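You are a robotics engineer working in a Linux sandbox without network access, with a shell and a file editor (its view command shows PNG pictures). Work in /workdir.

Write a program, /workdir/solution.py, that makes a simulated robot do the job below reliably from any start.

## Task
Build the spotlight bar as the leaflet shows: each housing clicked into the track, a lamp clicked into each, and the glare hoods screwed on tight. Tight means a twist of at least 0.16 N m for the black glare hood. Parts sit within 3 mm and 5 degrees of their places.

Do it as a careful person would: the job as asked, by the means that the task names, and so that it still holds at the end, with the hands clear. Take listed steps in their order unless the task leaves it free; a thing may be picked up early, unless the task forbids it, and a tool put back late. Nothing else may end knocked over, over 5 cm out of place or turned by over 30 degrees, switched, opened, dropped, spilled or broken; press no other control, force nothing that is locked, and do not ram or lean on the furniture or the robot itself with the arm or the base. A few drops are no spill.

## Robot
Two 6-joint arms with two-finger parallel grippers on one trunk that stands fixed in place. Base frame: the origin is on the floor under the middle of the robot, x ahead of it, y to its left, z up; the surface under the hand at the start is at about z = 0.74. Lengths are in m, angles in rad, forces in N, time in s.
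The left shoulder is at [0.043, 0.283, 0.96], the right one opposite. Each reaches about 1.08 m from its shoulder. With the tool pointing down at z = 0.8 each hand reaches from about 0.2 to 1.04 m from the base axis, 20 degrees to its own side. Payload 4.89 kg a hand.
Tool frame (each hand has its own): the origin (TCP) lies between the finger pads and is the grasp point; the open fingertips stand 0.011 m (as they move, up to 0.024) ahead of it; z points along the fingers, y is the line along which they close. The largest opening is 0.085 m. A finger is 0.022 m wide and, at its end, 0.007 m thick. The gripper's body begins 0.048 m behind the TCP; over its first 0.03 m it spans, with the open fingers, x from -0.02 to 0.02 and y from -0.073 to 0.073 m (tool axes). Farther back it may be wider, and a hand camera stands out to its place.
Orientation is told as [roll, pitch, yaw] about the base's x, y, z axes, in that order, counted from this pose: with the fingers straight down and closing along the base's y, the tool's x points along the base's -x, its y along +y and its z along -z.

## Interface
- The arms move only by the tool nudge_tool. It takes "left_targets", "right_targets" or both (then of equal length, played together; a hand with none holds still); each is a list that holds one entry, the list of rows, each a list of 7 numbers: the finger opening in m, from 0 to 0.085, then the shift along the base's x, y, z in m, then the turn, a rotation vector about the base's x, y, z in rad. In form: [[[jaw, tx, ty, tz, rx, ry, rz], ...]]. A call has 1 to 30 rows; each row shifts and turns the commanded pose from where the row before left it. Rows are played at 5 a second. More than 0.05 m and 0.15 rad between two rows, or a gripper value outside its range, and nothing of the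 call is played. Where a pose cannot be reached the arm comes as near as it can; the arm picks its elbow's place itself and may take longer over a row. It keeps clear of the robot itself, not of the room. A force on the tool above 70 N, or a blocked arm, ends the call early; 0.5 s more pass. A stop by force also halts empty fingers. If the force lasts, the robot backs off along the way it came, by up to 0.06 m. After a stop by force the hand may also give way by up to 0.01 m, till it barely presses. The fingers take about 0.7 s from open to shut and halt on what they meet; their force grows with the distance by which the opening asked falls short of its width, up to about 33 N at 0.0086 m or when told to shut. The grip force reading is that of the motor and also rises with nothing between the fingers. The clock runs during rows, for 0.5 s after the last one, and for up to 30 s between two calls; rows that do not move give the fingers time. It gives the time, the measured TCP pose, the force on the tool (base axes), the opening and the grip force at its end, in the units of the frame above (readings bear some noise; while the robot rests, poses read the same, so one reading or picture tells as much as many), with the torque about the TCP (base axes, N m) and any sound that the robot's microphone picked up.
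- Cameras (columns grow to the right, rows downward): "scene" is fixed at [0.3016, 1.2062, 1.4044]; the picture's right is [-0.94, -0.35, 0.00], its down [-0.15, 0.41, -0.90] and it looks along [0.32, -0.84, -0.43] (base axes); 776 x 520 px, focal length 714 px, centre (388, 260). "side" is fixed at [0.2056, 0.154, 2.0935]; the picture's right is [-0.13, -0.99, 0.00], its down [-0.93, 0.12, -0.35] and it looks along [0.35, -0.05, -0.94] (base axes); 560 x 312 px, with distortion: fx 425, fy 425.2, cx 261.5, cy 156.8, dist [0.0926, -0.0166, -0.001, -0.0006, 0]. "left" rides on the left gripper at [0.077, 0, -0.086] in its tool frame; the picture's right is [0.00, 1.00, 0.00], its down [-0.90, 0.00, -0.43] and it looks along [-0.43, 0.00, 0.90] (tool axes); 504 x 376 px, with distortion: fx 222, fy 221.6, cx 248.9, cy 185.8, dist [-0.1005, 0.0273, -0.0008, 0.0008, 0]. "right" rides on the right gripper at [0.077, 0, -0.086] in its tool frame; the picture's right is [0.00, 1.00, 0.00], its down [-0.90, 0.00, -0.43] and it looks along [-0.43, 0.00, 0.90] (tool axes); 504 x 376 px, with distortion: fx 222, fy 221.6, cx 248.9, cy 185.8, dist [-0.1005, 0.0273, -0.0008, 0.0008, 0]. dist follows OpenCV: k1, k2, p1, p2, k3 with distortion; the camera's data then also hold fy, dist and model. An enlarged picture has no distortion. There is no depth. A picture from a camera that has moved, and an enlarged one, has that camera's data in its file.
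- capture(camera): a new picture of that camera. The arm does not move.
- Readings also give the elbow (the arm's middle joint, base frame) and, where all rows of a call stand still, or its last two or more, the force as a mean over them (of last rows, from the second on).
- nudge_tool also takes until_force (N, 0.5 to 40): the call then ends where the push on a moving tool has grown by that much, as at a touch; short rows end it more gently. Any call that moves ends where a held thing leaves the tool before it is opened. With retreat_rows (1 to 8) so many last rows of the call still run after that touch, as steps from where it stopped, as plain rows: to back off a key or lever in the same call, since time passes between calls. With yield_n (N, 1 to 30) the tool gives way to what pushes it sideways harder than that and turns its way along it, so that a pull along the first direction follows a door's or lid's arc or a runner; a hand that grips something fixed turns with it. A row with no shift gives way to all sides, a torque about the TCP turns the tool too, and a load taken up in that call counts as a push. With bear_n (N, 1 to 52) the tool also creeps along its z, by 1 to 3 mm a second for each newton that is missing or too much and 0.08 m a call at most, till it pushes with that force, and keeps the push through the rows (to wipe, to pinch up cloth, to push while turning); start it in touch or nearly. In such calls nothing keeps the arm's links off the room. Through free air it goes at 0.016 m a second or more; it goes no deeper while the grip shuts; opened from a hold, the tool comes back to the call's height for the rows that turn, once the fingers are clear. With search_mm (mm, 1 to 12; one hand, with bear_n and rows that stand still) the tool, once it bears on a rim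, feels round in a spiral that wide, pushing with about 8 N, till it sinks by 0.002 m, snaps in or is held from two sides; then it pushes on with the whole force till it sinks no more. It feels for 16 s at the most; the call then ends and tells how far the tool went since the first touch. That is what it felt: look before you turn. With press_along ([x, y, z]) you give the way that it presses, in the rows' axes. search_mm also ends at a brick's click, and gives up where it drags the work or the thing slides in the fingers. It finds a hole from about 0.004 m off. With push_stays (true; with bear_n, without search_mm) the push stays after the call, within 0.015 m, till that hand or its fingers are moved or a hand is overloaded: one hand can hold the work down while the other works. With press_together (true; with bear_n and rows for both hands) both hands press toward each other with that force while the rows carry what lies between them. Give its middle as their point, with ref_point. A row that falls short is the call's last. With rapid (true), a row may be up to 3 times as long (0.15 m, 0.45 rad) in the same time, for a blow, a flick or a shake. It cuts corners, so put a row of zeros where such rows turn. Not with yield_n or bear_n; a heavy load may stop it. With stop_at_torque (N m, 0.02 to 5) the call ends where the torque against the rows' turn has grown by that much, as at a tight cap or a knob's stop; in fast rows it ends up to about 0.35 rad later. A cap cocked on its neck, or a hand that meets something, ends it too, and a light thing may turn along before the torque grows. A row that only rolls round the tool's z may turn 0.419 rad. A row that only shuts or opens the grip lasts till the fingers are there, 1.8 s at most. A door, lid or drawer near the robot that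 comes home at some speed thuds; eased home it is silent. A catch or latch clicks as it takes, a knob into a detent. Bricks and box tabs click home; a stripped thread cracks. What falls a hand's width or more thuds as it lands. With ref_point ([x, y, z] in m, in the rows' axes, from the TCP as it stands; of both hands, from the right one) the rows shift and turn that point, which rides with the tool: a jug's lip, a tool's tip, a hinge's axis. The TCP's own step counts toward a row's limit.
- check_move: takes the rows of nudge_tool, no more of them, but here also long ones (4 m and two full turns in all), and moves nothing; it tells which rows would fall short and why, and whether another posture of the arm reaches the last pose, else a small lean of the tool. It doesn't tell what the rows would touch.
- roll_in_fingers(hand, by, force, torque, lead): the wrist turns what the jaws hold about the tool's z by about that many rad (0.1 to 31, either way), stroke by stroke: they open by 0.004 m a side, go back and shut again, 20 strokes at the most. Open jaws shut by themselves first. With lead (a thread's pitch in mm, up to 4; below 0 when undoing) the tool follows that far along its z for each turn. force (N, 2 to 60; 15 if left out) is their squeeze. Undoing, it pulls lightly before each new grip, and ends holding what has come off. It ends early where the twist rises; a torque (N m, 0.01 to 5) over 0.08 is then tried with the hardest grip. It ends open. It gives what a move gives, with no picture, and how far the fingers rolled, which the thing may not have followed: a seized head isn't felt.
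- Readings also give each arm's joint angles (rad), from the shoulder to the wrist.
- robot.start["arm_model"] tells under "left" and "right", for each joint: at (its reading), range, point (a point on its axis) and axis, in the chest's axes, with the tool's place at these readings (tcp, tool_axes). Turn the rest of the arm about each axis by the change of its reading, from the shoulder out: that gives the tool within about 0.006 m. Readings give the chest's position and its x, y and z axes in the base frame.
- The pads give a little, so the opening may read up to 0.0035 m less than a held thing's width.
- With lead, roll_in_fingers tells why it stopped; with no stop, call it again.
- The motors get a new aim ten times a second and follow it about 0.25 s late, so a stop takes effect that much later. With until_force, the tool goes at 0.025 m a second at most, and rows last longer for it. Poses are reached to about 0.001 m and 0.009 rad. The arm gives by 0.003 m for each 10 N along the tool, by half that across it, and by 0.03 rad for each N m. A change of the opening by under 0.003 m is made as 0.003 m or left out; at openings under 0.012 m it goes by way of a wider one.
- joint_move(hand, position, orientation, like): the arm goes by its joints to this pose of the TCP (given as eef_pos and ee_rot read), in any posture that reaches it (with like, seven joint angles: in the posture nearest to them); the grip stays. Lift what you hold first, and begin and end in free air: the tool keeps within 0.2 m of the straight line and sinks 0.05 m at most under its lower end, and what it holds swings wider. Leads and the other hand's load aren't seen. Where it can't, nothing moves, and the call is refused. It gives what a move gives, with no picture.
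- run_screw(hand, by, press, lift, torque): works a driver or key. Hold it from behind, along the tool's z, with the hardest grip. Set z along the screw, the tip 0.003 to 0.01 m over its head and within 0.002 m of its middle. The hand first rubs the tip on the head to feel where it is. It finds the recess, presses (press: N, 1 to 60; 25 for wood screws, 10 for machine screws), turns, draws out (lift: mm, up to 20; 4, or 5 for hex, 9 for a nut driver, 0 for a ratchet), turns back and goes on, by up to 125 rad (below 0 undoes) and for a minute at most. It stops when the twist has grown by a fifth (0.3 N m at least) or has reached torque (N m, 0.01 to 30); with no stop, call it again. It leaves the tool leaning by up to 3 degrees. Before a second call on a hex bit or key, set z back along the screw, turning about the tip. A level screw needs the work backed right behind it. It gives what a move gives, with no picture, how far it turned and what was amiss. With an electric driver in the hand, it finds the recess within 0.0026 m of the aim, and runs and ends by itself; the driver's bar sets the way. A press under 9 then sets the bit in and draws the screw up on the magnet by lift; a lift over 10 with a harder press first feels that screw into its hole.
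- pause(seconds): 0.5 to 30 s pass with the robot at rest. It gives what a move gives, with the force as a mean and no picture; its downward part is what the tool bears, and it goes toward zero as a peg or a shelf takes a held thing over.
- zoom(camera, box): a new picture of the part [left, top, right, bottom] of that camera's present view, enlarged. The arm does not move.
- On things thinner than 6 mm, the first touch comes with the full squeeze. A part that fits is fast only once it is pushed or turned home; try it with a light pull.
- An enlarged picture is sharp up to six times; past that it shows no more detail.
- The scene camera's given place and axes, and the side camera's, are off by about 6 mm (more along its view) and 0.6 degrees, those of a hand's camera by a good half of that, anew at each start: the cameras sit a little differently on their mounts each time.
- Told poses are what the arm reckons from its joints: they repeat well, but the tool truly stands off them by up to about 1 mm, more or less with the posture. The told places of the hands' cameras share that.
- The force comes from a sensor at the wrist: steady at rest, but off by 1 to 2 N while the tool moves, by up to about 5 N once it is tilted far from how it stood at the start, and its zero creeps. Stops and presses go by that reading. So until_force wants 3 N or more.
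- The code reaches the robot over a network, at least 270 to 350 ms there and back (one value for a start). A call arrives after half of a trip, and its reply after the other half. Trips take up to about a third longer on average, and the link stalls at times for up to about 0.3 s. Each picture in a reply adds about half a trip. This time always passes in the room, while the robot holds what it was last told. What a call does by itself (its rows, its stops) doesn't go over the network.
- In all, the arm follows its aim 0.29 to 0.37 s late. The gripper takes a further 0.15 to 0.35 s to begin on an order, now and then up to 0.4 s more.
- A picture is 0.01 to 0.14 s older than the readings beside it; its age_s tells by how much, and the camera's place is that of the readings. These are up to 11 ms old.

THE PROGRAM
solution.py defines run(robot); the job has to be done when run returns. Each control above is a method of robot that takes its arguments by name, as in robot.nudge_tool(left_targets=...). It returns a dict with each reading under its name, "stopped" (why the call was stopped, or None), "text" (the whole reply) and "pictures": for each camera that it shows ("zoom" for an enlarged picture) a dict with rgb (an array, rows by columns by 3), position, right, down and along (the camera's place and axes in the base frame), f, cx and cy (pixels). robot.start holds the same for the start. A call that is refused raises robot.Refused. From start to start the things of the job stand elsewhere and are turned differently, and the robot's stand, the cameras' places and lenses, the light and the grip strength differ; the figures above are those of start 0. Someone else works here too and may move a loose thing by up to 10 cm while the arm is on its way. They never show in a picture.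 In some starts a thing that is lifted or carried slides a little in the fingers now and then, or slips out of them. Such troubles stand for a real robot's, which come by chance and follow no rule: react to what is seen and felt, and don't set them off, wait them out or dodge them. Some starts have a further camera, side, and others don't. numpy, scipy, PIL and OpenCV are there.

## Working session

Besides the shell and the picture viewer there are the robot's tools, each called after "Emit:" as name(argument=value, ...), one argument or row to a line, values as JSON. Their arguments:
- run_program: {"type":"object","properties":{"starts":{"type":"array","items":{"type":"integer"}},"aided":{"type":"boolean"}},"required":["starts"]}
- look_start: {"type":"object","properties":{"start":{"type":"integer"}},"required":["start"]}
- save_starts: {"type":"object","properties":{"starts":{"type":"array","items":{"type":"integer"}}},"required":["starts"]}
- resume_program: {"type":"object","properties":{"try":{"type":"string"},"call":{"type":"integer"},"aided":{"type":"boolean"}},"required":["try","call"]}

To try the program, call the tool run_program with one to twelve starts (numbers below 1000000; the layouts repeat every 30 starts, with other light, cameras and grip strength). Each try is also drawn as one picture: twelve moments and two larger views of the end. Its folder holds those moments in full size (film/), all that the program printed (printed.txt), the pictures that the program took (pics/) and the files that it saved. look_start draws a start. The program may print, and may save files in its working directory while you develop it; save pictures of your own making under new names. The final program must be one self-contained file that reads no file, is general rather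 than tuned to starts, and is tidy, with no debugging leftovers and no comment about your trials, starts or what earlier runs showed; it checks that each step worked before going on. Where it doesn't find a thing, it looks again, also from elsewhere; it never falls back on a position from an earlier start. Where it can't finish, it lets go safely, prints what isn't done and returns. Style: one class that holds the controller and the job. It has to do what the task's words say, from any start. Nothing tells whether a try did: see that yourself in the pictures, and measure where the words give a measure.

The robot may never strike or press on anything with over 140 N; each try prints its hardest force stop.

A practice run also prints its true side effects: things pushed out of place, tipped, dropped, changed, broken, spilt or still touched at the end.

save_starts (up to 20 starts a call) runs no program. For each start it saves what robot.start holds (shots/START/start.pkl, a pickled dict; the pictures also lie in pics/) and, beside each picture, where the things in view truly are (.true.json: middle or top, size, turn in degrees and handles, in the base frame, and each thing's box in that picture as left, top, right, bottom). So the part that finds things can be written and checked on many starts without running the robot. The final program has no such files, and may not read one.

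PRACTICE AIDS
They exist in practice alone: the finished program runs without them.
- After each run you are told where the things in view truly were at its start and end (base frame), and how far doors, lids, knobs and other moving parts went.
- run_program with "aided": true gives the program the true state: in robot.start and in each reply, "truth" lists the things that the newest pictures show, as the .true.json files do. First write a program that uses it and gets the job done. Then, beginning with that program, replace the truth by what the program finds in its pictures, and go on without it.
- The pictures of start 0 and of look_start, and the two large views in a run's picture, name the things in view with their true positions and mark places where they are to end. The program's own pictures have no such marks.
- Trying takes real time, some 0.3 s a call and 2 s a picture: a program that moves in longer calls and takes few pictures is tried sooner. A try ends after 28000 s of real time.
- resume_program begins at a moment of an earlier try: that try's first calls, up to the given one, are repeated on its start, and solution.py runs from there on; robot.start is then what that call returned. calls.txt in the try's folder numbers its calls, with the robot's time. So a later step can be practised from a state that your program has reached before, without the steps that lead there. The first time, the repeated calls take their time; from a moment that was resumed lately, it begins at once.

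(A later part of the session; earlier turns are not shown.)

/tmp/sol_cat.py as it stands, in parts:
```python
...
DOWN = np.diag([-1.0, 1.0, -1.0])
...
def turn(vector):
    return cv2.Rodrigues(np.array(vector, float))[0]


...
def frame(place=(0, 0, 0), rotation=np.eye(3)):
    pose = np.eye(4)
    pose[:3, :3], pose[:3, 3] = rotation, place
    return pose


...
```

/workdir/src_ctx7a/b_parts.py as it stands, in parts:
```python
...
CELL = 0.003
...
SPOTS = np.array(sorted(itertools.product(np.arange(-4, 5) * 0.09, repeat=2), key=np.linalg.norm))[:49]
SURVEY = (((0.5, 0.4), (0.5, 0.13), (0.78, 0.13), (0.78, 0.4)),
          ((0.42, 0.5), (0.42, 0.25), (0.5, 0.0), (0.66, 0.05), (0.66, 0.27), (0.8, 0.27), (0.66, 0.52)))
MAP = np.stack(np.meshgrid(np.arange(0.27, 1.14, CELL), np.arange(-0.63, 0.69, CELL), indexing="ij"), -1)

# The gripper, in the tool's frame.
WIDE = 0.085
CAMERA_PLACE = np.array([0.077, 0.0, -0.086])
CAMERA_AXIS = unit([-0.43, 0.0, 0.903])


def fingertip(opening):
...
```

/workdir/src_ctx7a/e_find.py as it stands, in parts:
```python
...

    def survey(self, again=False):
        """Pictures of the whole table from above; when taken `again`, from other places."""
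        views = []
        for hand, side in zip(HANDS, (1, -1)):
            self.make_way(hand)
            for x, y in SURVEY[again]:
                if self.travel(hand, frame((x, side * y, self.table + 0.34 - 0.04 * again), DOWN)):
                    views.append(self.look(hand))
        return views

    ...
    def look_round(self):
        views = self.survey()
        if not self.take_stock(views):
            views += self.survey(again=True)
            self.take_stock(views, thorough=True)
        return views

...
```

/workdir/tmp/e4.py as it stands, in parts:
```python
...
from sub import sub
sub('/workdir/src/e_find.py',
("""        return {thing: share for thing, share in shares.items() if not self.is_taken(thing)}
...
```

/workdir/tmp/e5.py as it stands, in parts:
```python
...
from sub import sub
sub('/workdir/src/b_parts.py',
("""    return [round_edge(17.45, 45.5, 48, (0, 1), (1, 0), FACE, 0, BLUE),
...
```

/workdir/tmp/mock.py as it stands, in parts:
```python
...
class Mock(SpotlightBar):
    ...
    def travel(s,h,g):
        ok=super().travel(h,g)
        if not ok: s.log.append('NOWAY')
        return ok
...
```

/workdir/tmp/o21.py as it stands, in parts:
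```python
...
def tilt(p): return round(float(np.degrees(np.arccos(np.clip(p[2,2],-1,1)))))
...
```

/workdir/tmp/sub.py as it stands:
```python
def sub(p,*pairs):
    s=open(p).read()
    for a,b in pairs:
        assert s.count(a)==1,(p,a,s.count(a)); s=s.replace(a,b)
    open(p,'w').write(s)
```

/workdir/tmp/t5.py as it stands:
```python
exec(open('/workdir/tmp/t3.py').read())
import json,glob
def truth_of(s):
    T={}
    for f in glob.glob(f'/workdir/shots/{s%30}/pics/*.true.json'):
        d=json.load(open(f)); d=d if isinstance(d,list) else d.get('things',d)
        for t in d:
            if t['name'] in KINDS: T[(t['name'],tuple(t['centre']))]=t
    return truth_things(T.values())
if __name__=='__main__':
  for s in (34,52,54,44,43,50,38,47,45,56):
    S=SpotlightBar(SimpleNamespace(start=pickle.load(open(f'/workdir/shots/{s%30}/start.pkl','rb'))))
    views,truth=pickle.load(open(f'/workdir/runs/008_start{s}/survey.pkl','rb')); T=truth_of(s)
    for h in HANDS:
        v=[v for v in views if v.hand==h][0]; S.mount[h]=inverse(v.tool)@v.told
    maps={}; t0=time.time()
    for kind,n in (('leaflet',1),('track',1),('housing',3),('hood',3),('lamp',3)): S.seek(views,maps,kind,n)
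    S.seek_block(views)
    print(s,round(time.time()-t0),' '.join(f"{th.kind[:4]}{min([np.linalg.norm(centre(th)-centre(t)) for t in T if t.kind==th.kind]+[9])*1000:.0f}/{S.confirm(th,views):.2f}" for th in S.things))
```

```bash
cd /workdir && cat src/g_job.py
```

```text
    # ------------------------------------------------------------------ handling a part

    def go(self, hand, goal):
        if not self.travel(hand, goal):
            raise Trouble("the arm didn't get there")

    def settle(self, hand, goal, tip=np.zeros(3)):
        """Brings the tool to a pose, with care for where this point of it comes to stand."""
        if not self.slide(hand, goal, until_force=8):
            raise Trouble("the hand met something")
        for _ in range(2):
            off = carry(goal, tip) - carry(self.tool(hand), tip)
            if np.linalg.norm(off[:2]) > 0.0007:
                self.slide(hand, shifted(self.tool(hand), 0.8 * off))

    def lower(self, hand, by, force):
        """Goes straight down until it touches; tells whether it did."""
        self.slide(hand, shifted(self.tool(hand), -Z * by), 0.004, until_force=force)
        return bool(self.now["stopped"])

    def shut_on(self, hand, thing):
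        """Shuts the fingers on a thing; tells whether they got it."""
        self.set_jaw(hand, 2 * thing.shape.radius - 0.011)
        return self.is_holding(hand, thing)

    def check_neighbours(self, view):
        """Makes sure that the loose things in plain view are still where they were."""
        for thing in self.loose(*STEPS):
            if np.linalg.norm(centre(thing) - view.tool[:3, 3]) < 0.22:
                match = self.match(thing, view, 0.001, self.things)
                if match and len(match.good) > 40 and self.best_views(thing, [view]) and self.sight(thing, view) < 0.5:
                    raise Trouble(f"a {thing.kind} isn't where it was")

    def stripes(self, hood, view):
        """How plainly (0 to 1) a view shows the ribs that run round a hood's threaded end."""
        to_camera = inverse(self.camera(view)) @ hood.pose
        eye = inverse(to_camera)[:3, 3]
        angles = np.arctan2(eye[1], eye[0]) + np.linspace(-0.9, 0.9, 180)
        ring = hood.shape.radius * np.c_[np.cos(angles), np.sin(angles), 0 * angles]
        grid = self.pixels(view, carry(to_camera, ring + np.linspace(0.009, 0.016, 15)[:, None, None] * Z))
        shades = cv2.remap(np.log(view.image.mean(2) + 5), *np.float32(grid).transpose(2, 0, 1), cv2.INTER_LINEAR).mean(0)
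        shades = np.clip(shades - ndimage.median_filter(shades, 35), -0.05, 0.05)
        return min(200 * abs(np.mean(shades * np.hanning(180) * np.exp(1j * RIBS * angles))), 1)

    def ribs(self, hood, view, hiding):
        """The evidence that a hood's ribs are where they are due: their stripes and the step in its outline."""
        if not (match := self.match(hood, view, 0.002, hiding)):
            return 0.0
        heights = carry(inverse(hood.pose), match.points)[:, 2]
        offsets = match.offsets / np.linalg.norm(match.gradient, axis=1) / MM
        ribbed, plain = (offsets[np.abs(heights - middle) < 0.008] for middle in (0.013, 0.035))
        if min(len(ribbed), len(plain)) < 4:
            return 0.0
        return self.stripes(hood, view) + min(np.median(ribbed) - np.median(plain), 0)

    def find_threaded_end(self, hand, hood):
        """Finds out by its ribs which way a hood points; tells whether that is as it was thought."""
        view, others, options = self.look(hand, centre(hood), 0.05), self.others(hood), []
        up = hood.pose[2, :3]
        turns = [up * np.pi / 2 * quarters for quarters in range(4)] if abs(up[2]) < 0.3 else [0 * X, np.pi * X]
        for probe in [Thing("hood", tipped(hood, vector)) for vector in turns]:
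            share = self.fit([probe], [view], self.resting_slack(probe, 0.006), (8, 5, 3, 2, 1), others)
            options.append((-2 * share - self.ribs(probe, view, others) - 0.2 * (not options), probe.pose))
        start, hood.pose = hood.pose, self.cheapest(options)[1]
        return start[:3, 2] @ hood.pose[:3, 2] > 0.7

    def pick(self, thing, hand, lean, pose, opening):
        """Takes a thing up; tells whether it did, which it doesn't if a close look calls for another grip."""
        self.attempt, self.jaw[hand], self.sounds = (hand, pose), opening, ""
        self.make_way(hand)
        for _ in range(3):
            self.go(hand, shifted(pose, Z * HOVER))
            view, planned = self.look(hand), pose
            in_doubt = thing.kind == "hood" and ("hood" in self.slipped or thing.pose[2, 2] < 0.9) and thing.troubles < 2
            if in_doubt and not self.find_threaded_end(hand, thing):
                thing.troubles += 1
                return False
            if self.sight(thing, view) < LIKELY:
                self.forget(thing)
                raise Trouble(f"the {thing.kind} isn't where it was")
            pose = min(self.grips(thing, lean), key=lambda option: angle_between(option, planned), default=None)
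            if pose is None or np.linalg.norm(pose[:3, 3] - planned[:3, 3]) < 0.006:
                break
        self.check_neighbours(view)
        if pose is None or not self.has_room(hand, pose, [thing]):
            self.failed.append(self.attempt)
            return False
        self.settle(hand, shifted(pose, Z * 0.05))
        if self.lower(hand, self.tool(hand)[2, 3] - pose[2, 3], 5):
            raise Trouble(f"the fingers met something on their way to the {thing.kind}")
        if not self.shut_on(hand, thing):
            self.forget(thing)
            raise Trouble(f"the fingers didn't get the {thing.kind}")
        thing.in_hand = inverse(self.tool(hand)) @ thing.pose
        thing.in_hand[1, 3] -= carry(thing.in_hand, Z * thing.shape.grip)[1]
        self.things.remove(thing)
        self.held[hand] = thing
        thing.troubles = 0
        if not self.rise(hand, HOVER):
            raise Trouble(f"the {thing.kind} didn't come up")
        return True

    def measure_load(self, hand, view, hiding=()):
        """Finds how the part sits in the fingers now; it is taken to have slid only if the picture says so."""
        thing, axes = self.held[hand], view.tool[:3, :3]
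        expected, axis = view.tool @ thing.in_hand, axes @ thing.in_hand[:3, 2]
        probe = Thing(thing.kind, expected)
        probe.in_hand, probe.shape = thing.in_hand, HELD_SHAPES[thing.kind]
        pivot, best = carry(expected, Z * thing.shape.grip), (0.0, expected)
        guesses = [(0.001, 0.006, 0, 0, 0.06)] + [(0.004, 0.05, sag, swing, 0.03 * (swing == 0)) for swing in
                                                  (0, -0.25, 0.25, -0.55, 0.55) for sag in (0.002, 0.01, 0.019)]
        for slip, tilt, sag, swing, bonus in guesses:
            spin, slack = turn(axes[:, 1] * swing), np.zeros((6, 6))
            probe.pose = frame(pivot - spin @ pivot + sag * axes[:, 2], spin) @ expected
            slack[:3, :3] = axes * [slip, 0.0008, slip]
            slack[3:, 3:] = np.transpose([tilt * axes[:, 1], 0.12 * spin @ axis, 0.008 * np.cross(spin @ axis, axes[:, 1])])
            share = self.fit([probe], [view], slack, (10, 7, 4, 2.5, 1.5, 1, 0.7)[2 * (sag == 0):], hiding)
            best = max(best, (share + bonus, probe.pose), key=lambda entry: entry[0])
            if best[0] > 0.97:
                break
        if best[0] < FOUND:
            raise Trouble(f"the {thing.kind} isn't in the fingers as it was")
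        thing.pose, thing.in_hand = best[1], inverse(view.tool) @ best[1]

    def look_at_load(self, hand, also=()):
        """An enlarged picture of the held part's telling edges, and of these places."""
        thing = self.held[hand]
        places = carry(self.tool(hand) @ thing.in_hand, HELD_SHAPES[thing.kind].edges[:, :3])
        return self.look(hand, np.vstack([places, *also]), 0.012)

    def let_go(self, hand):
        """Opens the fingers and takes the hand up and away."""
        thing = self.held[hand]
        thing.pose, thing.in_hand, thing.troubles, self.held[hand] = self.tool(hand) @ thing.in_hand, None, 0, None
        self.set_jaw(hand, 2 * thing.shape.radius + 0.014)
        self.things.append(thing)
        self.rise(hand, HOVER)

    def set_down(self, hand, seats):
        """Sets the held part down at a free spot, if it can be where it is easy to take up again."""
        thing = self.held[hand]
        found = self.best_set_down(hand, thing, thing.in_hand, seats) or self.best_set_down(hand, thing, thing.in_hand, ())
        if not found:
            raise Trouble(f"there is no place to set the {thing.kind} down")
        self.attempt = hand, found[1]
        self.go(hand, shifted(found[1], Z * HOVER))
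        self.lower(hand, HOVER + 0.006, 5)
        self.let_go(hand)
        thing.pose = self.rested(thing.shape, thing.pose)

    def push_free(self, things):
        """Pushes the first of these things that can be pushed to where it has more room; tells whether one could."""
        thing, push = next(((thing, push) for thing in things if (push := self.best_push(thing))), (None, None))
        if push:
            hand, pose, way = push
            self.attempt, self.jaw[hand] = (hand, pose), SHUT
            self.make_way(hand)
            self.go(hand, shifted(pose, Z * HOVER))
            self.rest(hand)
            if not self.lower(hand, self.tool(hand)[2, 3] - pose[2, 3], 5):
                self.slide(hand, shifted(pose, way), 0.004, until_force=6)
                self.slide(hand, shifted(self.tool(hand), -0.1 * way))
            self.forget(thing)
        return bool(push)

    # ------------------------------------------------------------------ building a part in

    def sight_bar(self, view, sideways):
        start = self.track.pose
        reaches = (10, 6, 4, 2.5, 1.5, 1, 0.7) if sideways > 0.003 else (2.5, 1.5, 1, 0.7)
        if self.fit(self.built(), [view], (sideways, 0.0003, 0.001, 4 * sideways), reaches, self.things) < 0.55:
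            self.put(self.track, start)
            raise Trouble("the track isn't where it was")

    def aim(self, hand, seat):
        """The tool's pose, nearest to its present one, that holds the part in its seat."""
        thing, tool = self.held[hand], self.tool(hand)
        home = self.home(thing.kind, seat)
        across = (inverse(home) @ tool @ thing.in_hand)[:3, 0]
        spin = np.arctan2(across[1], across[0])
        return spun(home, np.pi * np.round(spin / np.pi) if thing.kind == "housing" else spin) @ inverse(thing.in_hand)

    def height_left(self, hand, seat):
        """How far the held part stands above its home."""
        thing = self.held[hand]
        return (inverse(self.home(thing.kind, seat)) @ self.tool(hand) @ thing.in_hand)[2, 3]

    def is_in(self, hand, seat):
        return self.height_left(hand, seat) < self.held[hand].shape.catch + 0.0027 or self.has_clicked()

    def enter(self, hand, seat):
        """Lines the held part up with its seat and lowers it in, as far as it goes without force."""
        thing = self.held[hand]
        shape = thing.shape
        mouth = carry(self.home(thing.kind, seat), [(x, 0, shape.entry) for x in (-shape.radius - 0.012, shape.radius + 0.012)])
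        for offset in ((0, 0), (0, 0), (0, 1), (0, -1), (1, 0), (-1, 0)):
            self.go(hand, shifted(self.aim(hand, seat), Z * (shape.entry + HOVER)))
            self.measure_load(hand, self.look_at_load(hand))
            self.sight_bar(self.look(hand), 0.006)
            self.sight_bar(self.look(hand, mouth, 0.025), 0.001)
            goal = self.aim(hand, seat)
            if not self.has_room(hand, goal, self.seats[seat]):
                return False
            aside = self.track.pose[:3, :2] @ offset * 0.0015
            self.settle(hand, shifted(goal, Z * (shape.entry + 0.004) + aside), thing.in_hand[:3, 3])
            self.lower(hand, shape.entry + 0.006, 6)
            if not self.is_in(hand, seat) and self.height_left(hand, seat) < shape.entry - 0.001:
                self.lower(hand, self.height_left(hand, seat) + 0.004, 14)
            if self.is_in(hand, seat):
                return True
            self.rise(hand, shape.entry + 0.02 - self.height_left(hand, seat), 0.008)
        raise Trouble(f"the {thing.kind} doesn't go into its seat")

    def press_home(self, hand):
        """Presses down until a click is heard; tells whether it was."""
        for force in (28, 40):
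            if not self.has_clicked():
                self.rest(hand, 7, bear_n=force, press_along=[0, 0, -1])
        return self.has_clicked()

    def build_in(self, hand, seats):
        """Puts the held part into one of these seats; a housing or a lamp is clicked in."""
        thing = self.held[hand]
        if thing.troubles > 1:
            self.set_down(hand, seats)
            return self.get_bearings()
        placing = self.best_placing(hand, thing, thing.in_hand, seats)
        if not placing:
            return self.set_down(hand, seats)
        _, pose, seat = placing
        self.attempt = hand, pose
        self.make_way(hand)
        self.go(hand, shifted(pose, Z * (thing.shape.entry + HOVER)))
        if not self.enter(hand, seat):
            return self.set_down(hand, seats)
        clicked = thing.kind != "hood" and self.press_home(hand)
        self.let_go(hand)
        self.seats[seat].append(thing)
        thing.pose = self.on_seat(thing.kind, seat)
        if clicked:
            self.note_fast(seat)

    def note_fast(self, seat):
        thing = self.seats[seat][-1]
        thing.pose = self.home(thing.kind, seat)
        self.fast.add(thing)
        self.sounds = ""

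    def come_over(self, hand, pose, opening):
        """Brings the empty hand over a pose at the bar and sights the bar; returns the pose as it now asks it."""
        local = inverse(self.track.pose) @ pose
        self.attempt, self.jaw[hand] = (hand, pose), opening
        self.make_way(hand)
        self.go(hand, shifted(pose, Z * HOVER))
        self.sight_bar(self.look(hand), 0.006)
        return self.track.pose @ local

    def push_in(self, seat):
        """Pushes a part that lies in its seat home by its rim. If it lies flush and doesn't click
        under the hardest push, it has clicked already."""
        thing, opening = self.seats[seat][-1], 0.028
        rim = thing.pose @ frame(Z * thing.shape.length)
        poses = [(10 * lean, spun(rim, spin) @ frame(rotation=turn(Y * lean) @ turn(Z * np.pi) @ DOWN)
                  @ frame(-Z * fingertip(opening))) for lean in (0, 0.2) for spin in np.arange(12) * np.pi / 6]
        plan = self.cheapest((extra + cost, hand, pose) for hand in HANDS for extra, pose in poses
                             if (cost := self.stance(hand, pose, opening, self.seats[seat])) is not None)
        if not plan:
            raise Trouble(f"no hand can push the {thing.kind} in")
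        hand, self.sounds = plan[1], ""
        pose = self.come_over(hand, plan[2], opening)
        self.settle(hand, shifted(pose, Z * 0.02))
        touched = self.lower(hand, 0.026, 5)
        flush = self.tool(hand)[2, 3] < pose[2, 3] + 0.001
        is_home = touched and (self.press_home(hand) or flush)
        self.rise(hand, HOVER)
        if not is_home:
            self.seats[seat].pop()
            raise Trouble(f"the {thing.kind} doesn't click in")
        self.note_fast(seat)

    # ------------------------------------------------------------------ screwing a hood on

    def swing(self, hand, seat):
        """The widest arc through which the hand can turn a hood clockwise, and the tool's pose at its start."""
        options, step = [], 2 * np.pi / 21
        for _, lean in LEANS[0]:
            poses = [spun(self.home("hood", seat), -step * i) @ self.grip(PARTS["hood"], lean) for i in range(21)]
            costs = 2 * [self.stance(hand, pose, HOOD_OPEN, self.seats[seat]) for pose in poses]
            for first, pose in enumerate(poses):
                run = list(itertools.takewhile(lambda cost: cost is not None, costs[first:first + 16]))
                if len(run) > 4:
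                    options.append((8 * lean - step * len(run) + 0.5 * max(run), step * (len(run) - 1), hand, pose))
            if options and self.cheapest(options)[0] < -2:
                break
        return self.cheapest(options) or (None,)

    def twist(self, hand, axis):
        """The torque on the tool about an upright axis."""
        return self.now[hand + "_torque"][2] + np.cross(self.tool(hand)[:3, 3] - axis, self.force(hand))[2]

    def roll(self, hand, axis, angle, sink=0.0, **options):
        """Turns the tool clockwise about an upright axis while it sinks; tells whether it ran without a stop."""
        count, start = int(np.ceil(abs(angle) / 0.145)), self.tool(hand)
        poses = [frame(axis - Z * sink * share, turn(-Z * angle * share)) @ frame(-axis) @ start
                 for share in np.arange(count + 1) / count]
        return self.play(hand, self.steps(poses + poses[-1:] * min(3, 30 - count)), **options)

    def draw_tight(self, hand, axis, zero):
        """Turns on in small steps until the twist is high enough; tells whether it got so."""
        twists = [0.0]
        for count in range(10):
            self.roll(hand, axis, 0.05, 0.0003)
            twists.append(self.twist(hand, axis) - zero)
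            if twists[-1] > TIGHT and twists[-2] > 0.8 * TIGHT or count > 0 and twists[-1] < 0.06:
                break
        return min(twists[-2:]) > 0.8 * TIGHT

    def tighten(self, seat):
        """Screws the hood that lies on a seat's thread down, stroke by stroke, until it is tight."""
        hood = self.seats[seat][-1]
        plan = self.cheapest(self.swing(hand, seat) for hand in HANDS)
        if not plan:
            raise Trouble("no hand can turn the hood")
        _, arc, hand, start = plan
        start = shifted(self.come_over(hand, start, HOOD_OPEN), Z * 0.002)
        axis, stroke = hood.pose[:3, 3], arc - 0.5
        self.settle(hand, shifted(start, Z * 0.04))
        if self.lower(hand, self.tool(hand)[2, 3] - start[2, 3], 5):
            raise Trouble("the fingers met something on their way to the hood")
        while hood not in self.fast and hood.turned < 2 * THREAD:
            self.settle(hand, start)
            zero = self.twist(hand, axis)
            if not self.shut_on(hand, hood):
                raise Trouble("the fingers didn't get the hood")
            self.rise(hand, -0.001)
            tight = not self.roll(hand, axis, stroke, stroke * LEAD, stop_at_torque=0.08) and self.draw_tight(hand, axis, zero)
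            rolled = wrap(turn_vector(start[:3, :3] @ self.tool(hand)[:3, :3].T)[2] - arc / 2) + arc / 2
            if tight and hood.turned + rolled < 0.5 * THREAD:
                self.roll(hand, axis, -min(rolled, 4.3), -rolled * LEAD)
                raise Trouble("the hood jams before it is down")
            hood.turned += max(rolled, 0.5)
            self.set_jaw(hand, HOOD_OPEN)
            if tight:
                self.note_fast(seat)
            else:
                self.roll(hand, axis, -min(rolled, 4.3))
        self.rise(hand, HOVER)
        if hood not in self.fast:
            self.seats[seat].pop().turned = 0.0
            raise Trouble("the hood doesn't get tight")

    # ------------------------------------------------------------------ the job

    def next_move(self, kind, seats):
        """Builds one more part of a kind in, or brings one into a better place for that."""
        things = self.loose(kind)
        plans = [(*plan, thing) for thing in things if (plan := self.direct(thing, seats))]
        direct = bool(plans)
        plans = plans or itertools.islice(((*plan, thing) for thing in things if (plan := self.relay(thing, seats))), 1)
        plan = self.cheapest(plans)
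        if not plan:
            places = [*map(centre, things), *(self.home(kind, seat)[:3, 3] for seat in seats if things)]
            near = [thing for thing in self.loose(*STEPS) if thing not in things
                    and any(np.linalg.norm((place - centre(thing))[:2]) < 0.11 for place in places)]
            if not self.push_free(things + sorted(near, key=self.room_round)):
                for thing in things:
                    self.forget(thing)
            raise Trouble(f"no {kind} could be taken")
        _, hand, lean, pose, opening, thing = plan
        if self.pick(thing, hand, lean, pose, opening):
            (self.build_in if direct else self.set_down)(hand, seats)

    def next_step(self):
        """Does the next thing that the leaflet asks for; tells whether there was one."""
        for level, kind in enumerate(STEPS):
            for seat, parts in enumerate(self.seats):
                if len(parts) == level + 1 and parts[-1] not in self.fast:
                    (self.tighten if kind == "hood" else self.push_in)(seat)
                    return True
            if seats := self.open_seats(kind):
                if hand := next((hand for hand in HANDS if self.held[hand]), None):
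                    self.build_in(hand, seats)
                else:
                    self.next_move(kind, seats)
                return True
        return False

    def get_clear(self):
        """Takes the hands up from whatever they are at; only a part that is well held comes along."""
        for hand in HANDS:
            if not self.held[hand] and self.now[hand + "_finger_force"] > 5:
                self.set_jaw(hand, min(WIDE, self.width(hand) + 0.014))
            if self.tool(hand)[2, 3] < self.table + 0.19:
                self.rise(hand, HOVER)

    def get_bearings(self):
        """Finds everything; the first time, the cameras are calibrated on the track too."""
        views = self.look_round()
        if not self.bar_known:
            raise Trouble("the track isn't to be seen")
        if todo := [hand for hand in HANDS[::-1] if hand not in self.calibrated]:
            self.calibrated.update(hand for hand in todo if self.calibrate(hand))
            self.take_stock(views)

    def note_trouble(self, trouble):
        print(f"Looking again, since {trouble}.")
        self.failed += [self.attempt] if self.attempt else []
        self.attempt = None
        for load in filter(None, self.held.values()):
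            load.troubles += 1

    def leave(self):
        """Puts down what the hands still hold, takes them clear and prints what isn't done."""
        for hand in HANDS:
            with contextlib.suppress(Trouble, self.robot.Refused):
                if self.held[hand]:
                    self.set_down(hand, ())
            with contextlib.suppress(Trouble, self.robot.Refused):
                if self.held[hand]:
                    self.lower(hand, self.tool(hand)[2, 3] - self.table - 0.02, 5)
                    self.let_go(hand)
                self.get_clear()
                self.travel(hand, PARKED[hand])
        for kind in STEPS:
            if count := 3 - sum(thing.kind == kind for thing in self.fast):
                print(f"Not done: {count} of the 3 {kind}s not {'screwed on' if kind == 'hood' else 'clicked in'}.")

    def work(self):
        setbacks = []
        while setbacks.count(len(self.fast)) < PATIENCE:
            try:
                self.get_clear()
                if not any(self.held.values()):
                    self.get_bearings()
                for _ in range(30):
                    if not self.next_step():
                        return self.leave()
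                raise Trouble("the work doesn't get on")
            except (Trouble, self.robot.Refused, ValueError) as trouble:
                self.note_trouble(trouble)
                setbacks.append(len(self.fast))
        self.leave()


def run(robot):
    SpotlightBar(robot).work()
```

```bash
cd /workdir && cat tmp/mock.py tmp/q4.py tmp/dev1.py tmp/sub.py; cat tmp/res.py
```

```text
exec(open('/workdir/tmp/t5.py').read().split("if __name__")[0])
class Mock(SpotlightBar):
    """kinematics only"""
    def setpose(s,h,pose):
        q=s.solve(h,pose,s.joints(h),spare=0.0)
        if q is None: s.log.append('IKFAIL'); return False
        a=np.zeros(7); a[TURNING]=q; s.now[h+'_joint angles']=a; s.now[h+'_eef_pos']=pose[:3,3].copy(); s.now[h+'_ee_rot']=Rotation.from_matrix(pose[:3,:3]@DOWN).as_euler('xyz'); return True
    def shut_on(s,*a): super().shut_on(*a); return True
    def play(s,h,steps,**k):
        s.calls+=1; s.now['stopped']=None
        assert len(steps)<=30
        for st in steps:
            s.rows+=1; p=s.tool(h); assert np.linalg.norm(st[:3])<=0.05 and np.linalg.norm(st[3:])<=(0.419 if abs(st[3])+abs(st[4])==0 else 0.15),st
            if not s.setpose(h,frame(p[:3,3]+st[:3],turn(st[3:])@p[:3,:3])): break
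        s.now[h+'_width']=s.jaw[h]+0.011*(s.held[h] is not None or s.jaw[h] in (0.037,))
        return True
    def look(s,h,*a): s.pics+=1; return SimpleNamespace(tool=s.tool(h))
    def confirm(s,*a): return 1.0
    def fit(s,*a,**k): return 1.0
    def check_neighbours(s,v): pass
    def is_holding(s,*a): return True
    def measure_load(s,*a): pass
    def click_home(s,*a): return True
    def lower(s,h,by,f):
        if s.held[h]: by-=0.003
        s.slide(h,shifted(s.tool(h),-Z*by)); return False
    def pick(s,th,h,lean,pose,op):
        s.log.append(f'{th.kind[:3]}:{h[0]}{lean:.1f}{"n" if op<2*th.shape.radius+0.01 else ""}'); return super().pick(th,h,lean,pose,op)
    def set_down(s,*a): s.log.append('DOWN'); return super().set_down(*a)
    def press_home(s,*a): return True
    def find_threaded_end(s,*a): return True
    def roll(s,*a,**k):
        super().roll(*a,**k)
        for t in s.known('hood'): t.turned=10*(t in s.built())
        return not k
    def draw_tight(s,*a): return True
    def tighten(s,seat):
        p=s.cheapest(s.swing(h,seat) for h in HANDS); s.log.append('[%s%.1f/%.1f]'%(p[2][0],p[1],np.arccos(-p[3][2,2])) if p else '[none]'); super().tighten(seat)
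    def travel(s,h,g):
        ok=super().travel(h,g)
        if not ok: s.log.append('NOWAY')
        return ok
LEAF=pickle.load(open('/workdir/tmp/leaf.pkl','rb')) if os.path.exists('/workdir/tmp/leaf.pkl') else {}
def setup(s):
    S=Mock(SimpleNamespace(start=pickle.load(open(f'/workdir/shots/{s}/start.pkl','rb')))); S.calls=S.pics=S.rows=0; S.log=[]
    T=truth_of(s); S.track=next(t for t in T if t.kind=='track'); S.things=T
    if not S.known('leaflet') and s in LEAF: S.things.append(Thing('leaflet',LEAF[s]))
    return S
if __name__=='__main__':
  for s in map(int,sys.argv[1:]):
    S=setup(s); t0=time.time(); n=[len(S.known(k)) for k in ('leaflet','housing','lamp','hood','block')]
    try:
        S.survey()
        for h in HANDS[::-1]:
            p=S.pics; S.calibrate(h); S.log.append(f'cal{S.pics-p}')
        while S.next_step(): assert len(S.log)<60
        for h in HANDS: S.make_way(h)
        res='ok'
    except Trouble as e: res='TROUBLE '+str(e)
    print(s,n,res,f'{time.time()-t0:.0f}s',S.calls,S.pics,S.rows,' '.join(S.log),flush=True)
exec(open('/workdir/tmp/q3.py').read().split("if __name__=='__main__'")[0].replace("exec(open('/workdir/tmp/t5.py')","#"))
exec(open('/workdir/tmp/t5.py').read().split("if __name__")[0]); exec(open('/workdir/tmp/fl.py').read())
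S=ck(506,'s152')
def mk(spec):
    out=[]
    for hand,side in zip(HANDS,(1,-1)):
        for x,y,h,tilt,yaw in spec:
            v=SimpleNamespace(**vars(S.lenses[hand])); v.opening=WIDE
            v.tool=frame((x,side*y,S.table+h),turn(Z*yaw*side)@turn(-Y*tilt)@DOWN)
            ok=S.solve(hand,v.tool) is not None
            if not ok: print('no',hand,x,y)
            else: out.append(v)
    return out
ims=[]
for spec in ([(0.76,0.52,0.34,0.45,0),(0.8,0.3,0.34,0.45,0),(0.8,0.05,0.34,0.45,0)],
             [(0.78,0.58,0.34,0.45,0),(0.82,0.42,0.34,0.45,0),(0.8,0.15,0.34,0.45,0)],
             [(0.8,0.6,0.34,0.35,0),(0.85,0.42,0.34,0.35,0),(0.85,0.18,0.34,0.35,0)],
             [(0.82,0.58,0.34,0.4,0),(0.88,0.38,0.34,0.4,0)],
             ):
    vs=mk(spec); ims.append(paint(cover(S,S.views+vs))); ims.append(paint(cover(S,vs)))
show(ims,4)


class Dev(DevMixin, SpotlightBar):
    SNAP = False

    def say(s, *a):
        print(f'[{s.robot.n}]', *a)

    def sight(s, thing, view):
        s.shares = []; r = super().sight(thing, view); s.say('sight', thing.kind, s.shares, centre(thing), round(np.degrees(np.arccos(np.clip(thing.pose[2, 2], -1, 1)))))
        return r

    def take_stock(s, views, thorough=False):
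        s.views = views; s.checkpoint(f's{s.robot.n}'); s.views = None
        r = super().take_stock(views, thorough)
        s.say('stock', r, 'table', round(s.table, 4), ' '.join(f'{t.kind[:4]}{np.round(centre(t), 3).tolist()}' for t in s.things))
        pickle.dump([(t.kind, t.pose) for t in s.things], open(f'things_{s.robot.n}.pkl', 'wb'))
        return r

    def accept(s, shares, needed):
        s.offered = shares; super().accept(shares, needed); s.offered = None

    def add(s, thing):
        super().add(thing)
        if s.calibrated: s.say('fallen', thing.kind, centre(thing), 'tilt', round(np.degrees(np.arccos(np.clip(thing.pose[2, 2], -1, 1)))), thing in s.built(), thing in s.fast, round(s.offered[thing], 2), 'any' * hasattr(thing, 'agree'))

    def ribs(s, hood, view, hiding):
        r = super().ribs(hood, view, hiding); s.say('ribs', round(r, 2), round(s.share, 2)); return r

    def calibrate(s, hand):
        r = super().calibrate(hand); s.say('calibrate', hand, r, s.table); return r

    def look(s, hand, *a):
        v = super().look(hand, *a); s.last_view = v
        s.__dict__.setdefault('names', {})[id(v.image)] = s.robot.n
        s.checkpoint(f'v{s.robot.n}'); return v

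    def sight_bar(s, view, sideways):
        p = s.track.pose
        try: super().sight_bar(view, sideways)
        finally:
            d = inverse(p) @ s.track.pose
            s.say('bar', np.round(d[:3, 3] * 1000, 1), round(turn_vector(d[:3, :3])[2], 4), 'share', round(s.share, 2))
            if s.SNAP: s.snap(view, s.built(), 'bar')

    def fit(s, *a, **k):
        s.share = super().fit(*a, **k); s.shares = getattr(s, 'shares', [])[-17:] + [round(float(s.share), 2)]; return s.share

    def agreement(s, thing, views):
        r = super().agreement(thing, views); thing.agree = round(float(r), 2)
        if thing in s.built(): s.say('sits', thing.kind, round(r, 2))
        return r

    def measure_load(s, hand, view, hiding=()):
        th = s.held[hand]; p = th.in_hand; s.shares = []
        try: super().measure_load(hand, view, hiding)
        finally:
            d = inverse(p) @ th.in_hand
            s.say('load', th.kind, np.round(d[:3, 3] * 1000, 1), np.round(turn_vector(d[:3, :3]), 3), s.shares)
            if s.SNAP:
                pr = Thing(th.kind, view.tool @ th.in_hand); pr.in_hand, pr.shape = th.in_hand, HELD_SHAPES[th.kind]
                s.snap(view, [pr], 'load')

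    def pick(s, thing, hand, lean, pose, opening):
        s.say('PICK', thing.kind, hand, round(lean, 2), pose[:3, 3], round(opening, 3)); return super().pick(thing, hand, lean, pose, opening)

    def best_push(s, thing):
        r = super().best_push(thing); s.say('PUSH FREE', thing.kind, centre(thing), r and (r[0], r[2])); return r

    def set_down(s, hand, seats):
        s.say('SET DOWN'); return super().set_down(hand, seats)

    def height_left(s, hand, seat):
        h = super().height_left(hand, seat)
        if getattr(s, 'said', None) != s.robot.n: s.say('left', round(h * 1000, 1), s.force(hand)); s.said = s.robot.n
        return h

    def press_home(s, hand):
        n = s.robot.n; r = super().press_home(hand); s.say('press', r, s.robot.n - n, s.force(hand)); return r

    def push_in(s, seat):
        s.say('PUSH IN', seat); return super().push_in(seat)

    def tighten(s, seat):
        s.say('TIGHTEN', seat); s.total = 0; return super().tighten(seat)

    def roll(s, hand, axis, angle, sink=0.0, **k):
        a = s.tool(hand); r = super().roll(hand, axis, angle, sink, **k)
        if angle > 0:
            s.total += wrap(turn_vector(a[:3, :3] @ s.tool(hand)[:3, :3].T)[2] - angle / 2) + angle / 2
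            s.say('roll', round(angle, 2), 'total', round(s.total, 2), 'twist', round(s.twist(hand, axis), 3), s.force(hand))
        return r

    def next_step(s):
        s.checkpoint(s.robot.n)
        return super().next_step()

    def get_clear(s):
        return super().get_clear()

    def note_trouble(s, t):
        s.say('RECOVER'); super().note_trouble(t); s.checkpoint(f'{s.robot.n}_r')


def run(robot):
    import io, contextlib
    buf = io.StringIO(); t0 = time.time()
    S = Dev(Tap(robot))
    try:
        with contextlib.redirect_stdout(buf): S.work()
    finally:
        open('log.txt', 'w').write(buf.getvalue())
        L = buf.getvalue().splitlines()
        print('fast', len(S.fast), 'calls', S.robot.n, 'real', round(time.time() - t0), '|', ' | '.join(l.replace('Looking again, since ', '') for l in L if not l.startswith('[') or 'PUSH' in l or 'DOWN' in l))
def sub(p,*pairs):
    s=open(p).read()
    for a,b in pairs:
        assert s.count(a)==1,(p,a,s.count(a)); s=s.replace(a,b)
    open(p,'w').write(s)


def run(robot):
    import io, contextlib, glob
    buf = io.StringIO(); t0 = time.time()
    S = Dev.restore(robot, CK); S.mount  # state at that call
    try:
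        with contextlib.redirect_stdout(buf), contextlib.suppress(SystemError): S.work()
    finally:
        open('log.txt', 'w').write(buf.getvalue())
        L = buf.getvalue().splitlines()
        print('fast', len(S.fast), 'calls', S.robot.n, 'real', round(time.time() - t0), '|', ' | '.join(l.replace('Looking again, since ', '') for l in L if not l.startswith('[') or 'PUSH' in l or 'DOWN' in l or 'fallen' in l))
```

```bash
cd /workdir && python3 - <<'E'
exec(open('tmp/sub.py').read())
sub('src/b_parts.py',("""SURVEY = (((0.5, 0.4), (0.5, 0.13), (0.78, 0.13), (0.78, 0.4)),
          ((0.42, 0.5), (0.42, 0.25), (0.5, 0.0), (0.66, 0.05), (0.66, 0.27), (0.8, 0.27), (0.66, 0.52)))
MAP = np.stack(np.meshgrid(np.arange(0.27, 1.14, CELL), np.arange(-0.63, 0.69, CELL), indexing="ij"), -1)
""","""MAP = np.stack(np.meshgrid(np.arange(0.27, 1.14, CELL), np.arange(-0.63, 0.69, CELL), indexing="ij"), -1)

# Where each hand takes its pictures of the table: x, y to its own side, height and outward tilt.
FIRST_SURVEY = [(x, y, 0.34, 0) for x, y in ((0.5, 0.4), (0.5, 0.13), (0.78, 0.13), (0.78, 0.4))]
SECOND_SURVEY = ([(x, y, 0.3, 0) for x, y in ((0.42, 0.5), (0.42, 0.25), (0.5, 0.0), (0.66, 0.05), (0.66, 0.27),
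                                             (0.8, 0.27), (0.66, 0.52))]
                 + [(x, y, 0.34, 0.35) for x, y in ((0.8, 0.6), (0.85, 0.42), (0.85, 0.18))])
"""))
sub('src/e_find.py',('''    def survey(self, again=False):
        """Pictures of the whole table from above; when taken `again`, from other places."""
''','''    def survey(self, places):
        """Pictures of the table from above."""
'''),("""            for x, y in SURVEY[again]:
                if self.travel(hand, frame((x, side * y, self.table + 0.34 - 0.04 * again), DOWN)):
""","""            for x, y, height, tilt in places:
                if self.travel(hand, frame((x, side * y, self.table + height), turn(-Y * tilt) @ DOWN)):
"""),("views = self.survey()","views = self.survey(FIRST_SURVEY)"),("self.survey(again=True)","self.survey(SECOND_SURVEY)"))
sub('tmp/mock.py',("S.survey()","S.survey(FIRST_SURVEY)"))
E
grep -n "survey" tmp/sab.py tmp/devlib.py; cat tmp/t5.py | head -40; cat tmp/devlib.py; grep -n "" runs/030_start506/log.txt | head -80
```

```text
exec(open('/workdir/tmp/t3.py').read())
import json,glob
def truth_of(s):
    T={}
    for f in glob.glob(f'/workdir/shots/{s%30}/pics/*.true.json'):
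        d=json.load(open(f)); d=d if isinstance(d,list) else d.get('things',d)
        for t in d:
            if t['name'] in KINDS: T[(t['name'],tuple(t['centre']))]=t
    return truth_things(T.values())
if __name__=='__main__':
  for s in (34,52,54,44,43,50,38,47,45,56):
    S=SpotlightBar(SimpleNamespace(start=pickle.load(open(f'/workdir/shots/{s%30}/start.pkl','rb'))))
    views,truth=pickle.load(open(f'/workdir/runs/008_start{s}/survey.pkl','rb')); T=truth_of(s)
    for h in HANDS:
        v=[v for v in views if v.hand==h][0]; S.mount[h]=inverse(v.tool)@v.told
    maps={}; t0=time.time()
    for kind,n in (('leaflet',1),('track',1),('housing',3),('hood',3),('lamp',3)): S.seek(views,maps,kind,n)
    S.seek_block(views)
    print(s,round(time.time()-t0),' '.join(f"{th.kind[:4]}{min([np.linalg.norm(centre(th)-centre(t)) for t in T if t.kind==th.kind]+[9])*1000:.0f}/{S.confirm(th,views):.2f}" for th in S.things))


# ====================================================================== development harness
import pickle, time, os, copy
np.set_printoptions(precision=4, suppress=True, linewidth=200)
KINDS = {'white lighting track': 'track', 'white spot housing': 'housing', 'reflector lamp': 'lamp',
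         'black glare hood': 'hood', 'leaflet': 'leaflet', 'wooden lamp block': 'block'}


def truth_things(truth):
    out = []
    for t in truth:
        k = KINDS[t['name']]; c = np.array(t['centre']); R = turn(Z * np.radians(t['yaw']))
        if k == 'housing' and t['tilt'] > 45:
            R = R @ turn(X * np.pi / 2); p = frame(c - R @ PARTS[k].middle, R); p[2, 3] = 0.7625
        elif k == 'leaflet':
            R = R @ turn(Z * np.pi / 2); p = frame(c - R @ X * 0.0965, R); p[2, 3] = 0.74
        elif k == 'block':
            p = frame([c[0], c[1], 0.74], R @ turn(Z * np.pi / 2))
        else:
            p = frame([c[0], c[1], t['foot_top_z'][0]], R)
        out.append(Thing(k, p))
    return out


class Tap:
    def __init__(s, robot, n=0):
        s._r = robot; s.start = robot.start; s.Refused = robot.Refused; s.n = n; s.log = open('tap.txt', 'a')

    def __getattr__(s, name):
        f = getattr(s._r, name)

        def g(**k):
            o = f(**k); s.n += 1
            h = k.get('hand') or k.get('camera') or ('left' if 'left_targets' in k else 'right')
            if h not in HANDS: h = 'left'
            rows = k.get(h + '_targets')
            arg = {a: b for a, b in k.items() if not a.endswith('targets')}
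            if rows: arg['rows'] = (len(rows[0]), np.round(rows[0][-1][0], 4).item(), np.round(np.sum(rows[0], 0)[1:], 4).tolist())
            extra = [l for l in o['text'].split('\n') if not l.startswith(('left_', 'right_', 'clock', 'chest')) and 'joints allow' not in l]
            if name in ('capture', 'zoom'):
                s.log.write(f"{s.n} {name} {h}\n")
            else:
                s.log.write(f"{s.n} t={o.get('clock')} {name} {h} {arg} -> p{o.get(h+'_eef_pos')} r{o.get(h+'_ee_rot')} F{o.get(h+'_contact_force')} T{o.get(h+'_torque')} w{o.get(h+'_width')} g{o.get(h+'_finger_force')} stop={o.get('stopped')} {extra}\n")
            s.log.flush()
            return o
        return g


def draw(S, view, things, hiding=()):
    im = np.ascontiguousarray(view.image.clip(0, 255).astype(np.uint8))
    for th in things:
        m = SpotlightBar.match(S, th, view, 0.0007, [t for t in list(things) + list(hiding) if t is not th])
        if m:
            for p, g in zip(m.places, m.good):
                cv2.circle(im, (int(p[0] * 16), int(p[1] * 16)), 14, (0, 255, 0) if g else (255, 0, 0), -1, cv2.LINE_AA, 4)
    return im


def picfile(d, n):
    import glob
    calls = [int(l.split()[0]) for l in open(d + '/tap.txt') if l.split()[1] in ('capture', 'zoom')]
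    files = sorted((f for f in glob.glob(d + '/pics/*.png') if '/000_' not in f), key=lambda f: int(os.path.basename(f).split('_')[0]))
    return files[len(files) - len(calls) + calls.index(n)]


class DevMixin:
    def snap(s, view, things, name):
        cv2.imwrite(f'v_{s.robot.n:03d}_{name}.png', draw(s, view, things)[..., ::-1])

    def checkpoint(s, name):
        d = {k: v for k, v in s.__dict__.items() if k not in ('robot',)}
        d['now'] = {k: v for k, v in s.now.items() if k != 'pictures'}
        names = s.__dict__.get('names', {})
        class P(pickle.Pickler):
            def persistent_id(_, o):
                if isinstance(o, Thing): return ('T', id(o), o.kind, o.pose.tolist(), None if o.in_hand is None else o.in_hand.tolist(), {k: v for k, v in vars(o).items() if k not in ('kind', 'pose', 'in_hand', 'shape')})
                if isinstance(o, np.ndarray) and o.ndim == 3 and o.shape[2] == 3 and o.size > 1e5: return ('I', names.get(id(o)), o.shape)
        P(open(f'ck_{name}.pkl', 'wb')).dump((s.robot.n, d))

    @classmethod
    def restore(cls, robot, path):
        made = {}
        class U(pickle.Unpickler):
            def persistent_load(_, p):
                if p[0] == "I":
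                    f = p[1] and robot is None and picfile(os.path.dirname(path), p[1])
                    return cv2.imread(f)[..., ::-1].copy() if f else np.zeros(p[2], np.uint8)
                if p[1] not in made:
                    made[p[1]] = t = Thing(p[2], np.array(p[3])); t.in_hand = None if p[4] is None else np.array(p[4]); vars(t).update(*p[5:6])
                return made[p[1]]
        n, d = U(open(path, 'rb')).load()
        s = cls.__new__(cls); s.__dict__.update(d); s.names = {}
        if robot is not None:
            s.robot = Tap(robot, n); s.now.update({k: v for k, v in robot.start.items() if k != 'pictures'})
        else:
            s.robot = SimpleNamespace(n=n)
        return s
1:[18] stock True table 0.74 trac[0.765, 0.038, 0.753] leaf[0.952, 0.031, 0.762] hous[0.52, 0.305, 0.762] hous[0.964, 0.399, 0.762] hous[0.798, 0.501, 0.762] hood[0.637, 0.171, 0.762] hood[0.569, -0.019, 0.762] hood[0.878, 0.13, 0.762] lamp[0.718, -0.259, 0.782] lamp[0.651, -0.274, 0.782] lamp[0.785, -0.246, 0.782] bloc[0.719, -0.26, 0.757]
2:[28] calibrate right True 0.739948925986343
3:[39] calibrate left True 0.7408631310759963
4:[39] stock True table 0.7409 trac[0.762, 0.037, 0.754] leaf[0.954, 0.034, 0.762] hous[0.522, 0.308, 0.762] hous[0.968, 0.404, 0.762] hous[0.8, 0.507, 0.762] hood[0.638, 0.175, 0.762] hood[0.567, -0.02, 0.762] hood[0.881, 0.134, 0.762] lamp[0.715, -0.261, 0.782] lamp[0.648, -0.275, 0.782] lamp[0.781, -0.247, 0.782] bloc[0.719, -0.26, 0.757]
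5:[39] PICK housing left 0.79 [0.5113 0.3241 0.7675] 0.063
6:[42] sight housing [1.0] [0.5215 0.3085 0.7625] 90
7:[42] sight housing [1.0] [0.5215 0.3085 0.7626] 90
8:[42] sight hood [1.0] [0.6401 0.1769 0.7622] 0
9:DROP housing 47 [0.684 0.17  0.836]
10:[50] RECOVER
11:Looking again, since the housing has slipped out of the fingers.
12:[67] fallen housing [0.6353 0.3357 0.7634] tilt 91 False False 0.91 any
13:[67] stock True table 0.7409 trac[0.762, 0.037, 0.754] leaf[0.957, 0.034, 0.762] hous[0.969, 0.404, 0.762] hous[0.801, 0.507, 0.762] hood[0.638, 0.174, 0.762] hood[0.566, -0.021, 0.762] hood[0.881, 0.133, 0.762] lamp[0.715, -0.26, 0.782] lamp[0.648, -0.274, 0.782] lamp[0.781, -0.246, 0.782] bloc[0.719, -0.26, 0.757] hous[0.635, 0.336, 0.763]
14:[67] PICK housing left 0.79 [0.6376 0.3548 0.7684] 0.063
15:[70] sight housing [0.98] [0.6348 0.3373 0.7634] 90
16:[70] sight hood [1.0] [0.6379 0.1753 0.762 ] 0
17:[70] sight housing [0.98] [0.6348 0.3373 0.7634] 90
18:[76] load housing [ 0.1 -0.7 -0.4] [-0.001 -0.001  0.012] [0.86, 0.85, 0.83, 0.85, 0.86, 0.79, 0.32, 0.88, 0.82, 0.92, 0.16, 0.08, 0.08, 0.25, 0.29, 0.38]
19:[77] bar [ 0.5  0.6 -0.1] 0.0013 share 0.9
20:[78] bar [-0.1 -0.2  0.1] 0.0008 share 0.96
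21:[80] left 0.9 [ 0.3 -0.5  4.5]
22:[81] press True 1 [-3.1  3.  25.2]
23:[83] PICK housing left 0.79 [0.7939 0.4889 0.7677] 0.063
24:[85] sight housing [0.96] [0.8012 0.5069 0.7626] 89
25:[85] sight housing [0.92] [0.97   0.4031 0.7624] 89
26:[85] sight housing [0.96] [0.8012 0.5069 0.7626] 89
27:[91] load housing [-0.4  1.   0.1] [0.002 0.003 0.017] [0.99]
28:[92] bar [ 0.3 -1.5  0.2] 0.0003 share 0.8
29:[93] bar [-0.3 -0.2  0. ] 0.0008 share 1.0
30:[95] left 1.0 [ 1.1 -1.3  0.8]
31:[96] press True 1 [-0.6  1.8 26.7]
32:[98] PICK housing left -2.0 [0.9801 0.3994 0.7694] 0.063
33:[101] sight housing [1.0] [0.9674 0.403  0.7628] 90
34:[101] sight housing [1.0] [0.9675 0.4029 0.763 ] 90
35:[104] RECOVER
36:Looking again, since the fingers didn't get the housing.
37:[122] stock False table 0.7409 trac[0.762, 0.037, 0.754] leaf[0.956, 0.034, 0.762] hood[0.637, 0.175, 0.762] hood[0.566, -0.02, 0.762] hood[0.881, 0.134, 0.762] lamp[0.714, -0.261, 0.782] lamp[0.648, -0.275, 0.782] lamp[0.781, -0.246, 0.782] bloc[0.719, -0.26, 0.757] hous[0.756, 0.162, 0.801] hous[0.762, 0.037, 0.801]
38:[152] stock False table 0.7409 trac[0.761, 0.038, 0.754] leaf[0.955, 0.034, 0.762] hood[0.637, 0.175, 0.762] hood[0.565, -0.021, 0.762] hood[0.882, 0.133, 0.762] lamp[0.714, -0.26, 0.782] lamp[0.648, -0.274, 0.782] lamp[0.78, -0.246, 0.782] bloc[0.719, -0.26, 0.757] hous[0.755, 0.162, 0.801] hous[0.761, 0.038, 0.801]
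39:[152] RECOVER
40:Looking again, since no housing could be taken.
41:[170] stock False table 0.7409 trac[0.762, 0.037, 0.754] leaf[0.956, 0.033, 0.762] hood[0.636, 0.175, 0.762] hood[0.567, -0.02, 0.762] hood[0.881, 0.134, 0.762] lamp[0.714, -0.261, 0.782] lamp[0.648, -0.275, 0.782] lamp[0.781, -0.246, 0.782] bloc[0.719, -0.26, 0.757] hous[0.756, 0.162, 0.801] hous[0.762, 0.037, 0.801]
42:[200] stock False table 0.7409 trac[0.762, 0.038, 0.753] leaf[0.955, 0.034, 0.762] hood[0.638, 0.175, 0.762] hood[0.566, -0.021, 0.762] hood[0.882, 0.133, 0.762] lamp[0.714, -0.26, 0.782] lamp[0.648, -0.274, 0.782] lamp[0.781, -0.246, 0.782] bloc[0.719, -0.26, 0.757] hous[0.756, 0.163, 0.8] hous[0.762, 0.038, 0.8]
43:[200] RECOVER
44:Looking again, since no housing could be taken.
45:[218] stock False table 0.7409 trac[0.762, 0.037, 0.753] leaf[0.957, 0.034, 0.762] hood[0.638, 0.174, 0.762] hood[0.566, -0.021, 0.762] hood[0.881, 0.134, 0.762] lamp[0.715, -0.26, 0.782] lamp[0.648, -0.275, 0.782] lamp[0.782, -0.247, 0.782] bloc[0.719, -0.26, 0.757] hous[0.756, 0.162, 0.8] hous[0.762, 0.037, 0.8]
46:[248] stock False table 0.7409 trac[0.762, 0.038, 0.754] leaf[0.957, 0.033, 0.762] hood[0.638, 0.175, 0.762] hood[0.566, -0.021, 0.762] hood[0.884, 0.133, 0.762] lamp[0.714, -0.26, 0.782] lamp[0.648, -0.274, 0.782] lamp[0.781, -0.246, 0.782] bloc[0.719, -0.26, 0.757] hous[0.755, 0.163, 0.801] hous[0.762, 0.038, 0.801]
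47:[248] RECOVER
48:Looking again, since no housing could be taken.
```

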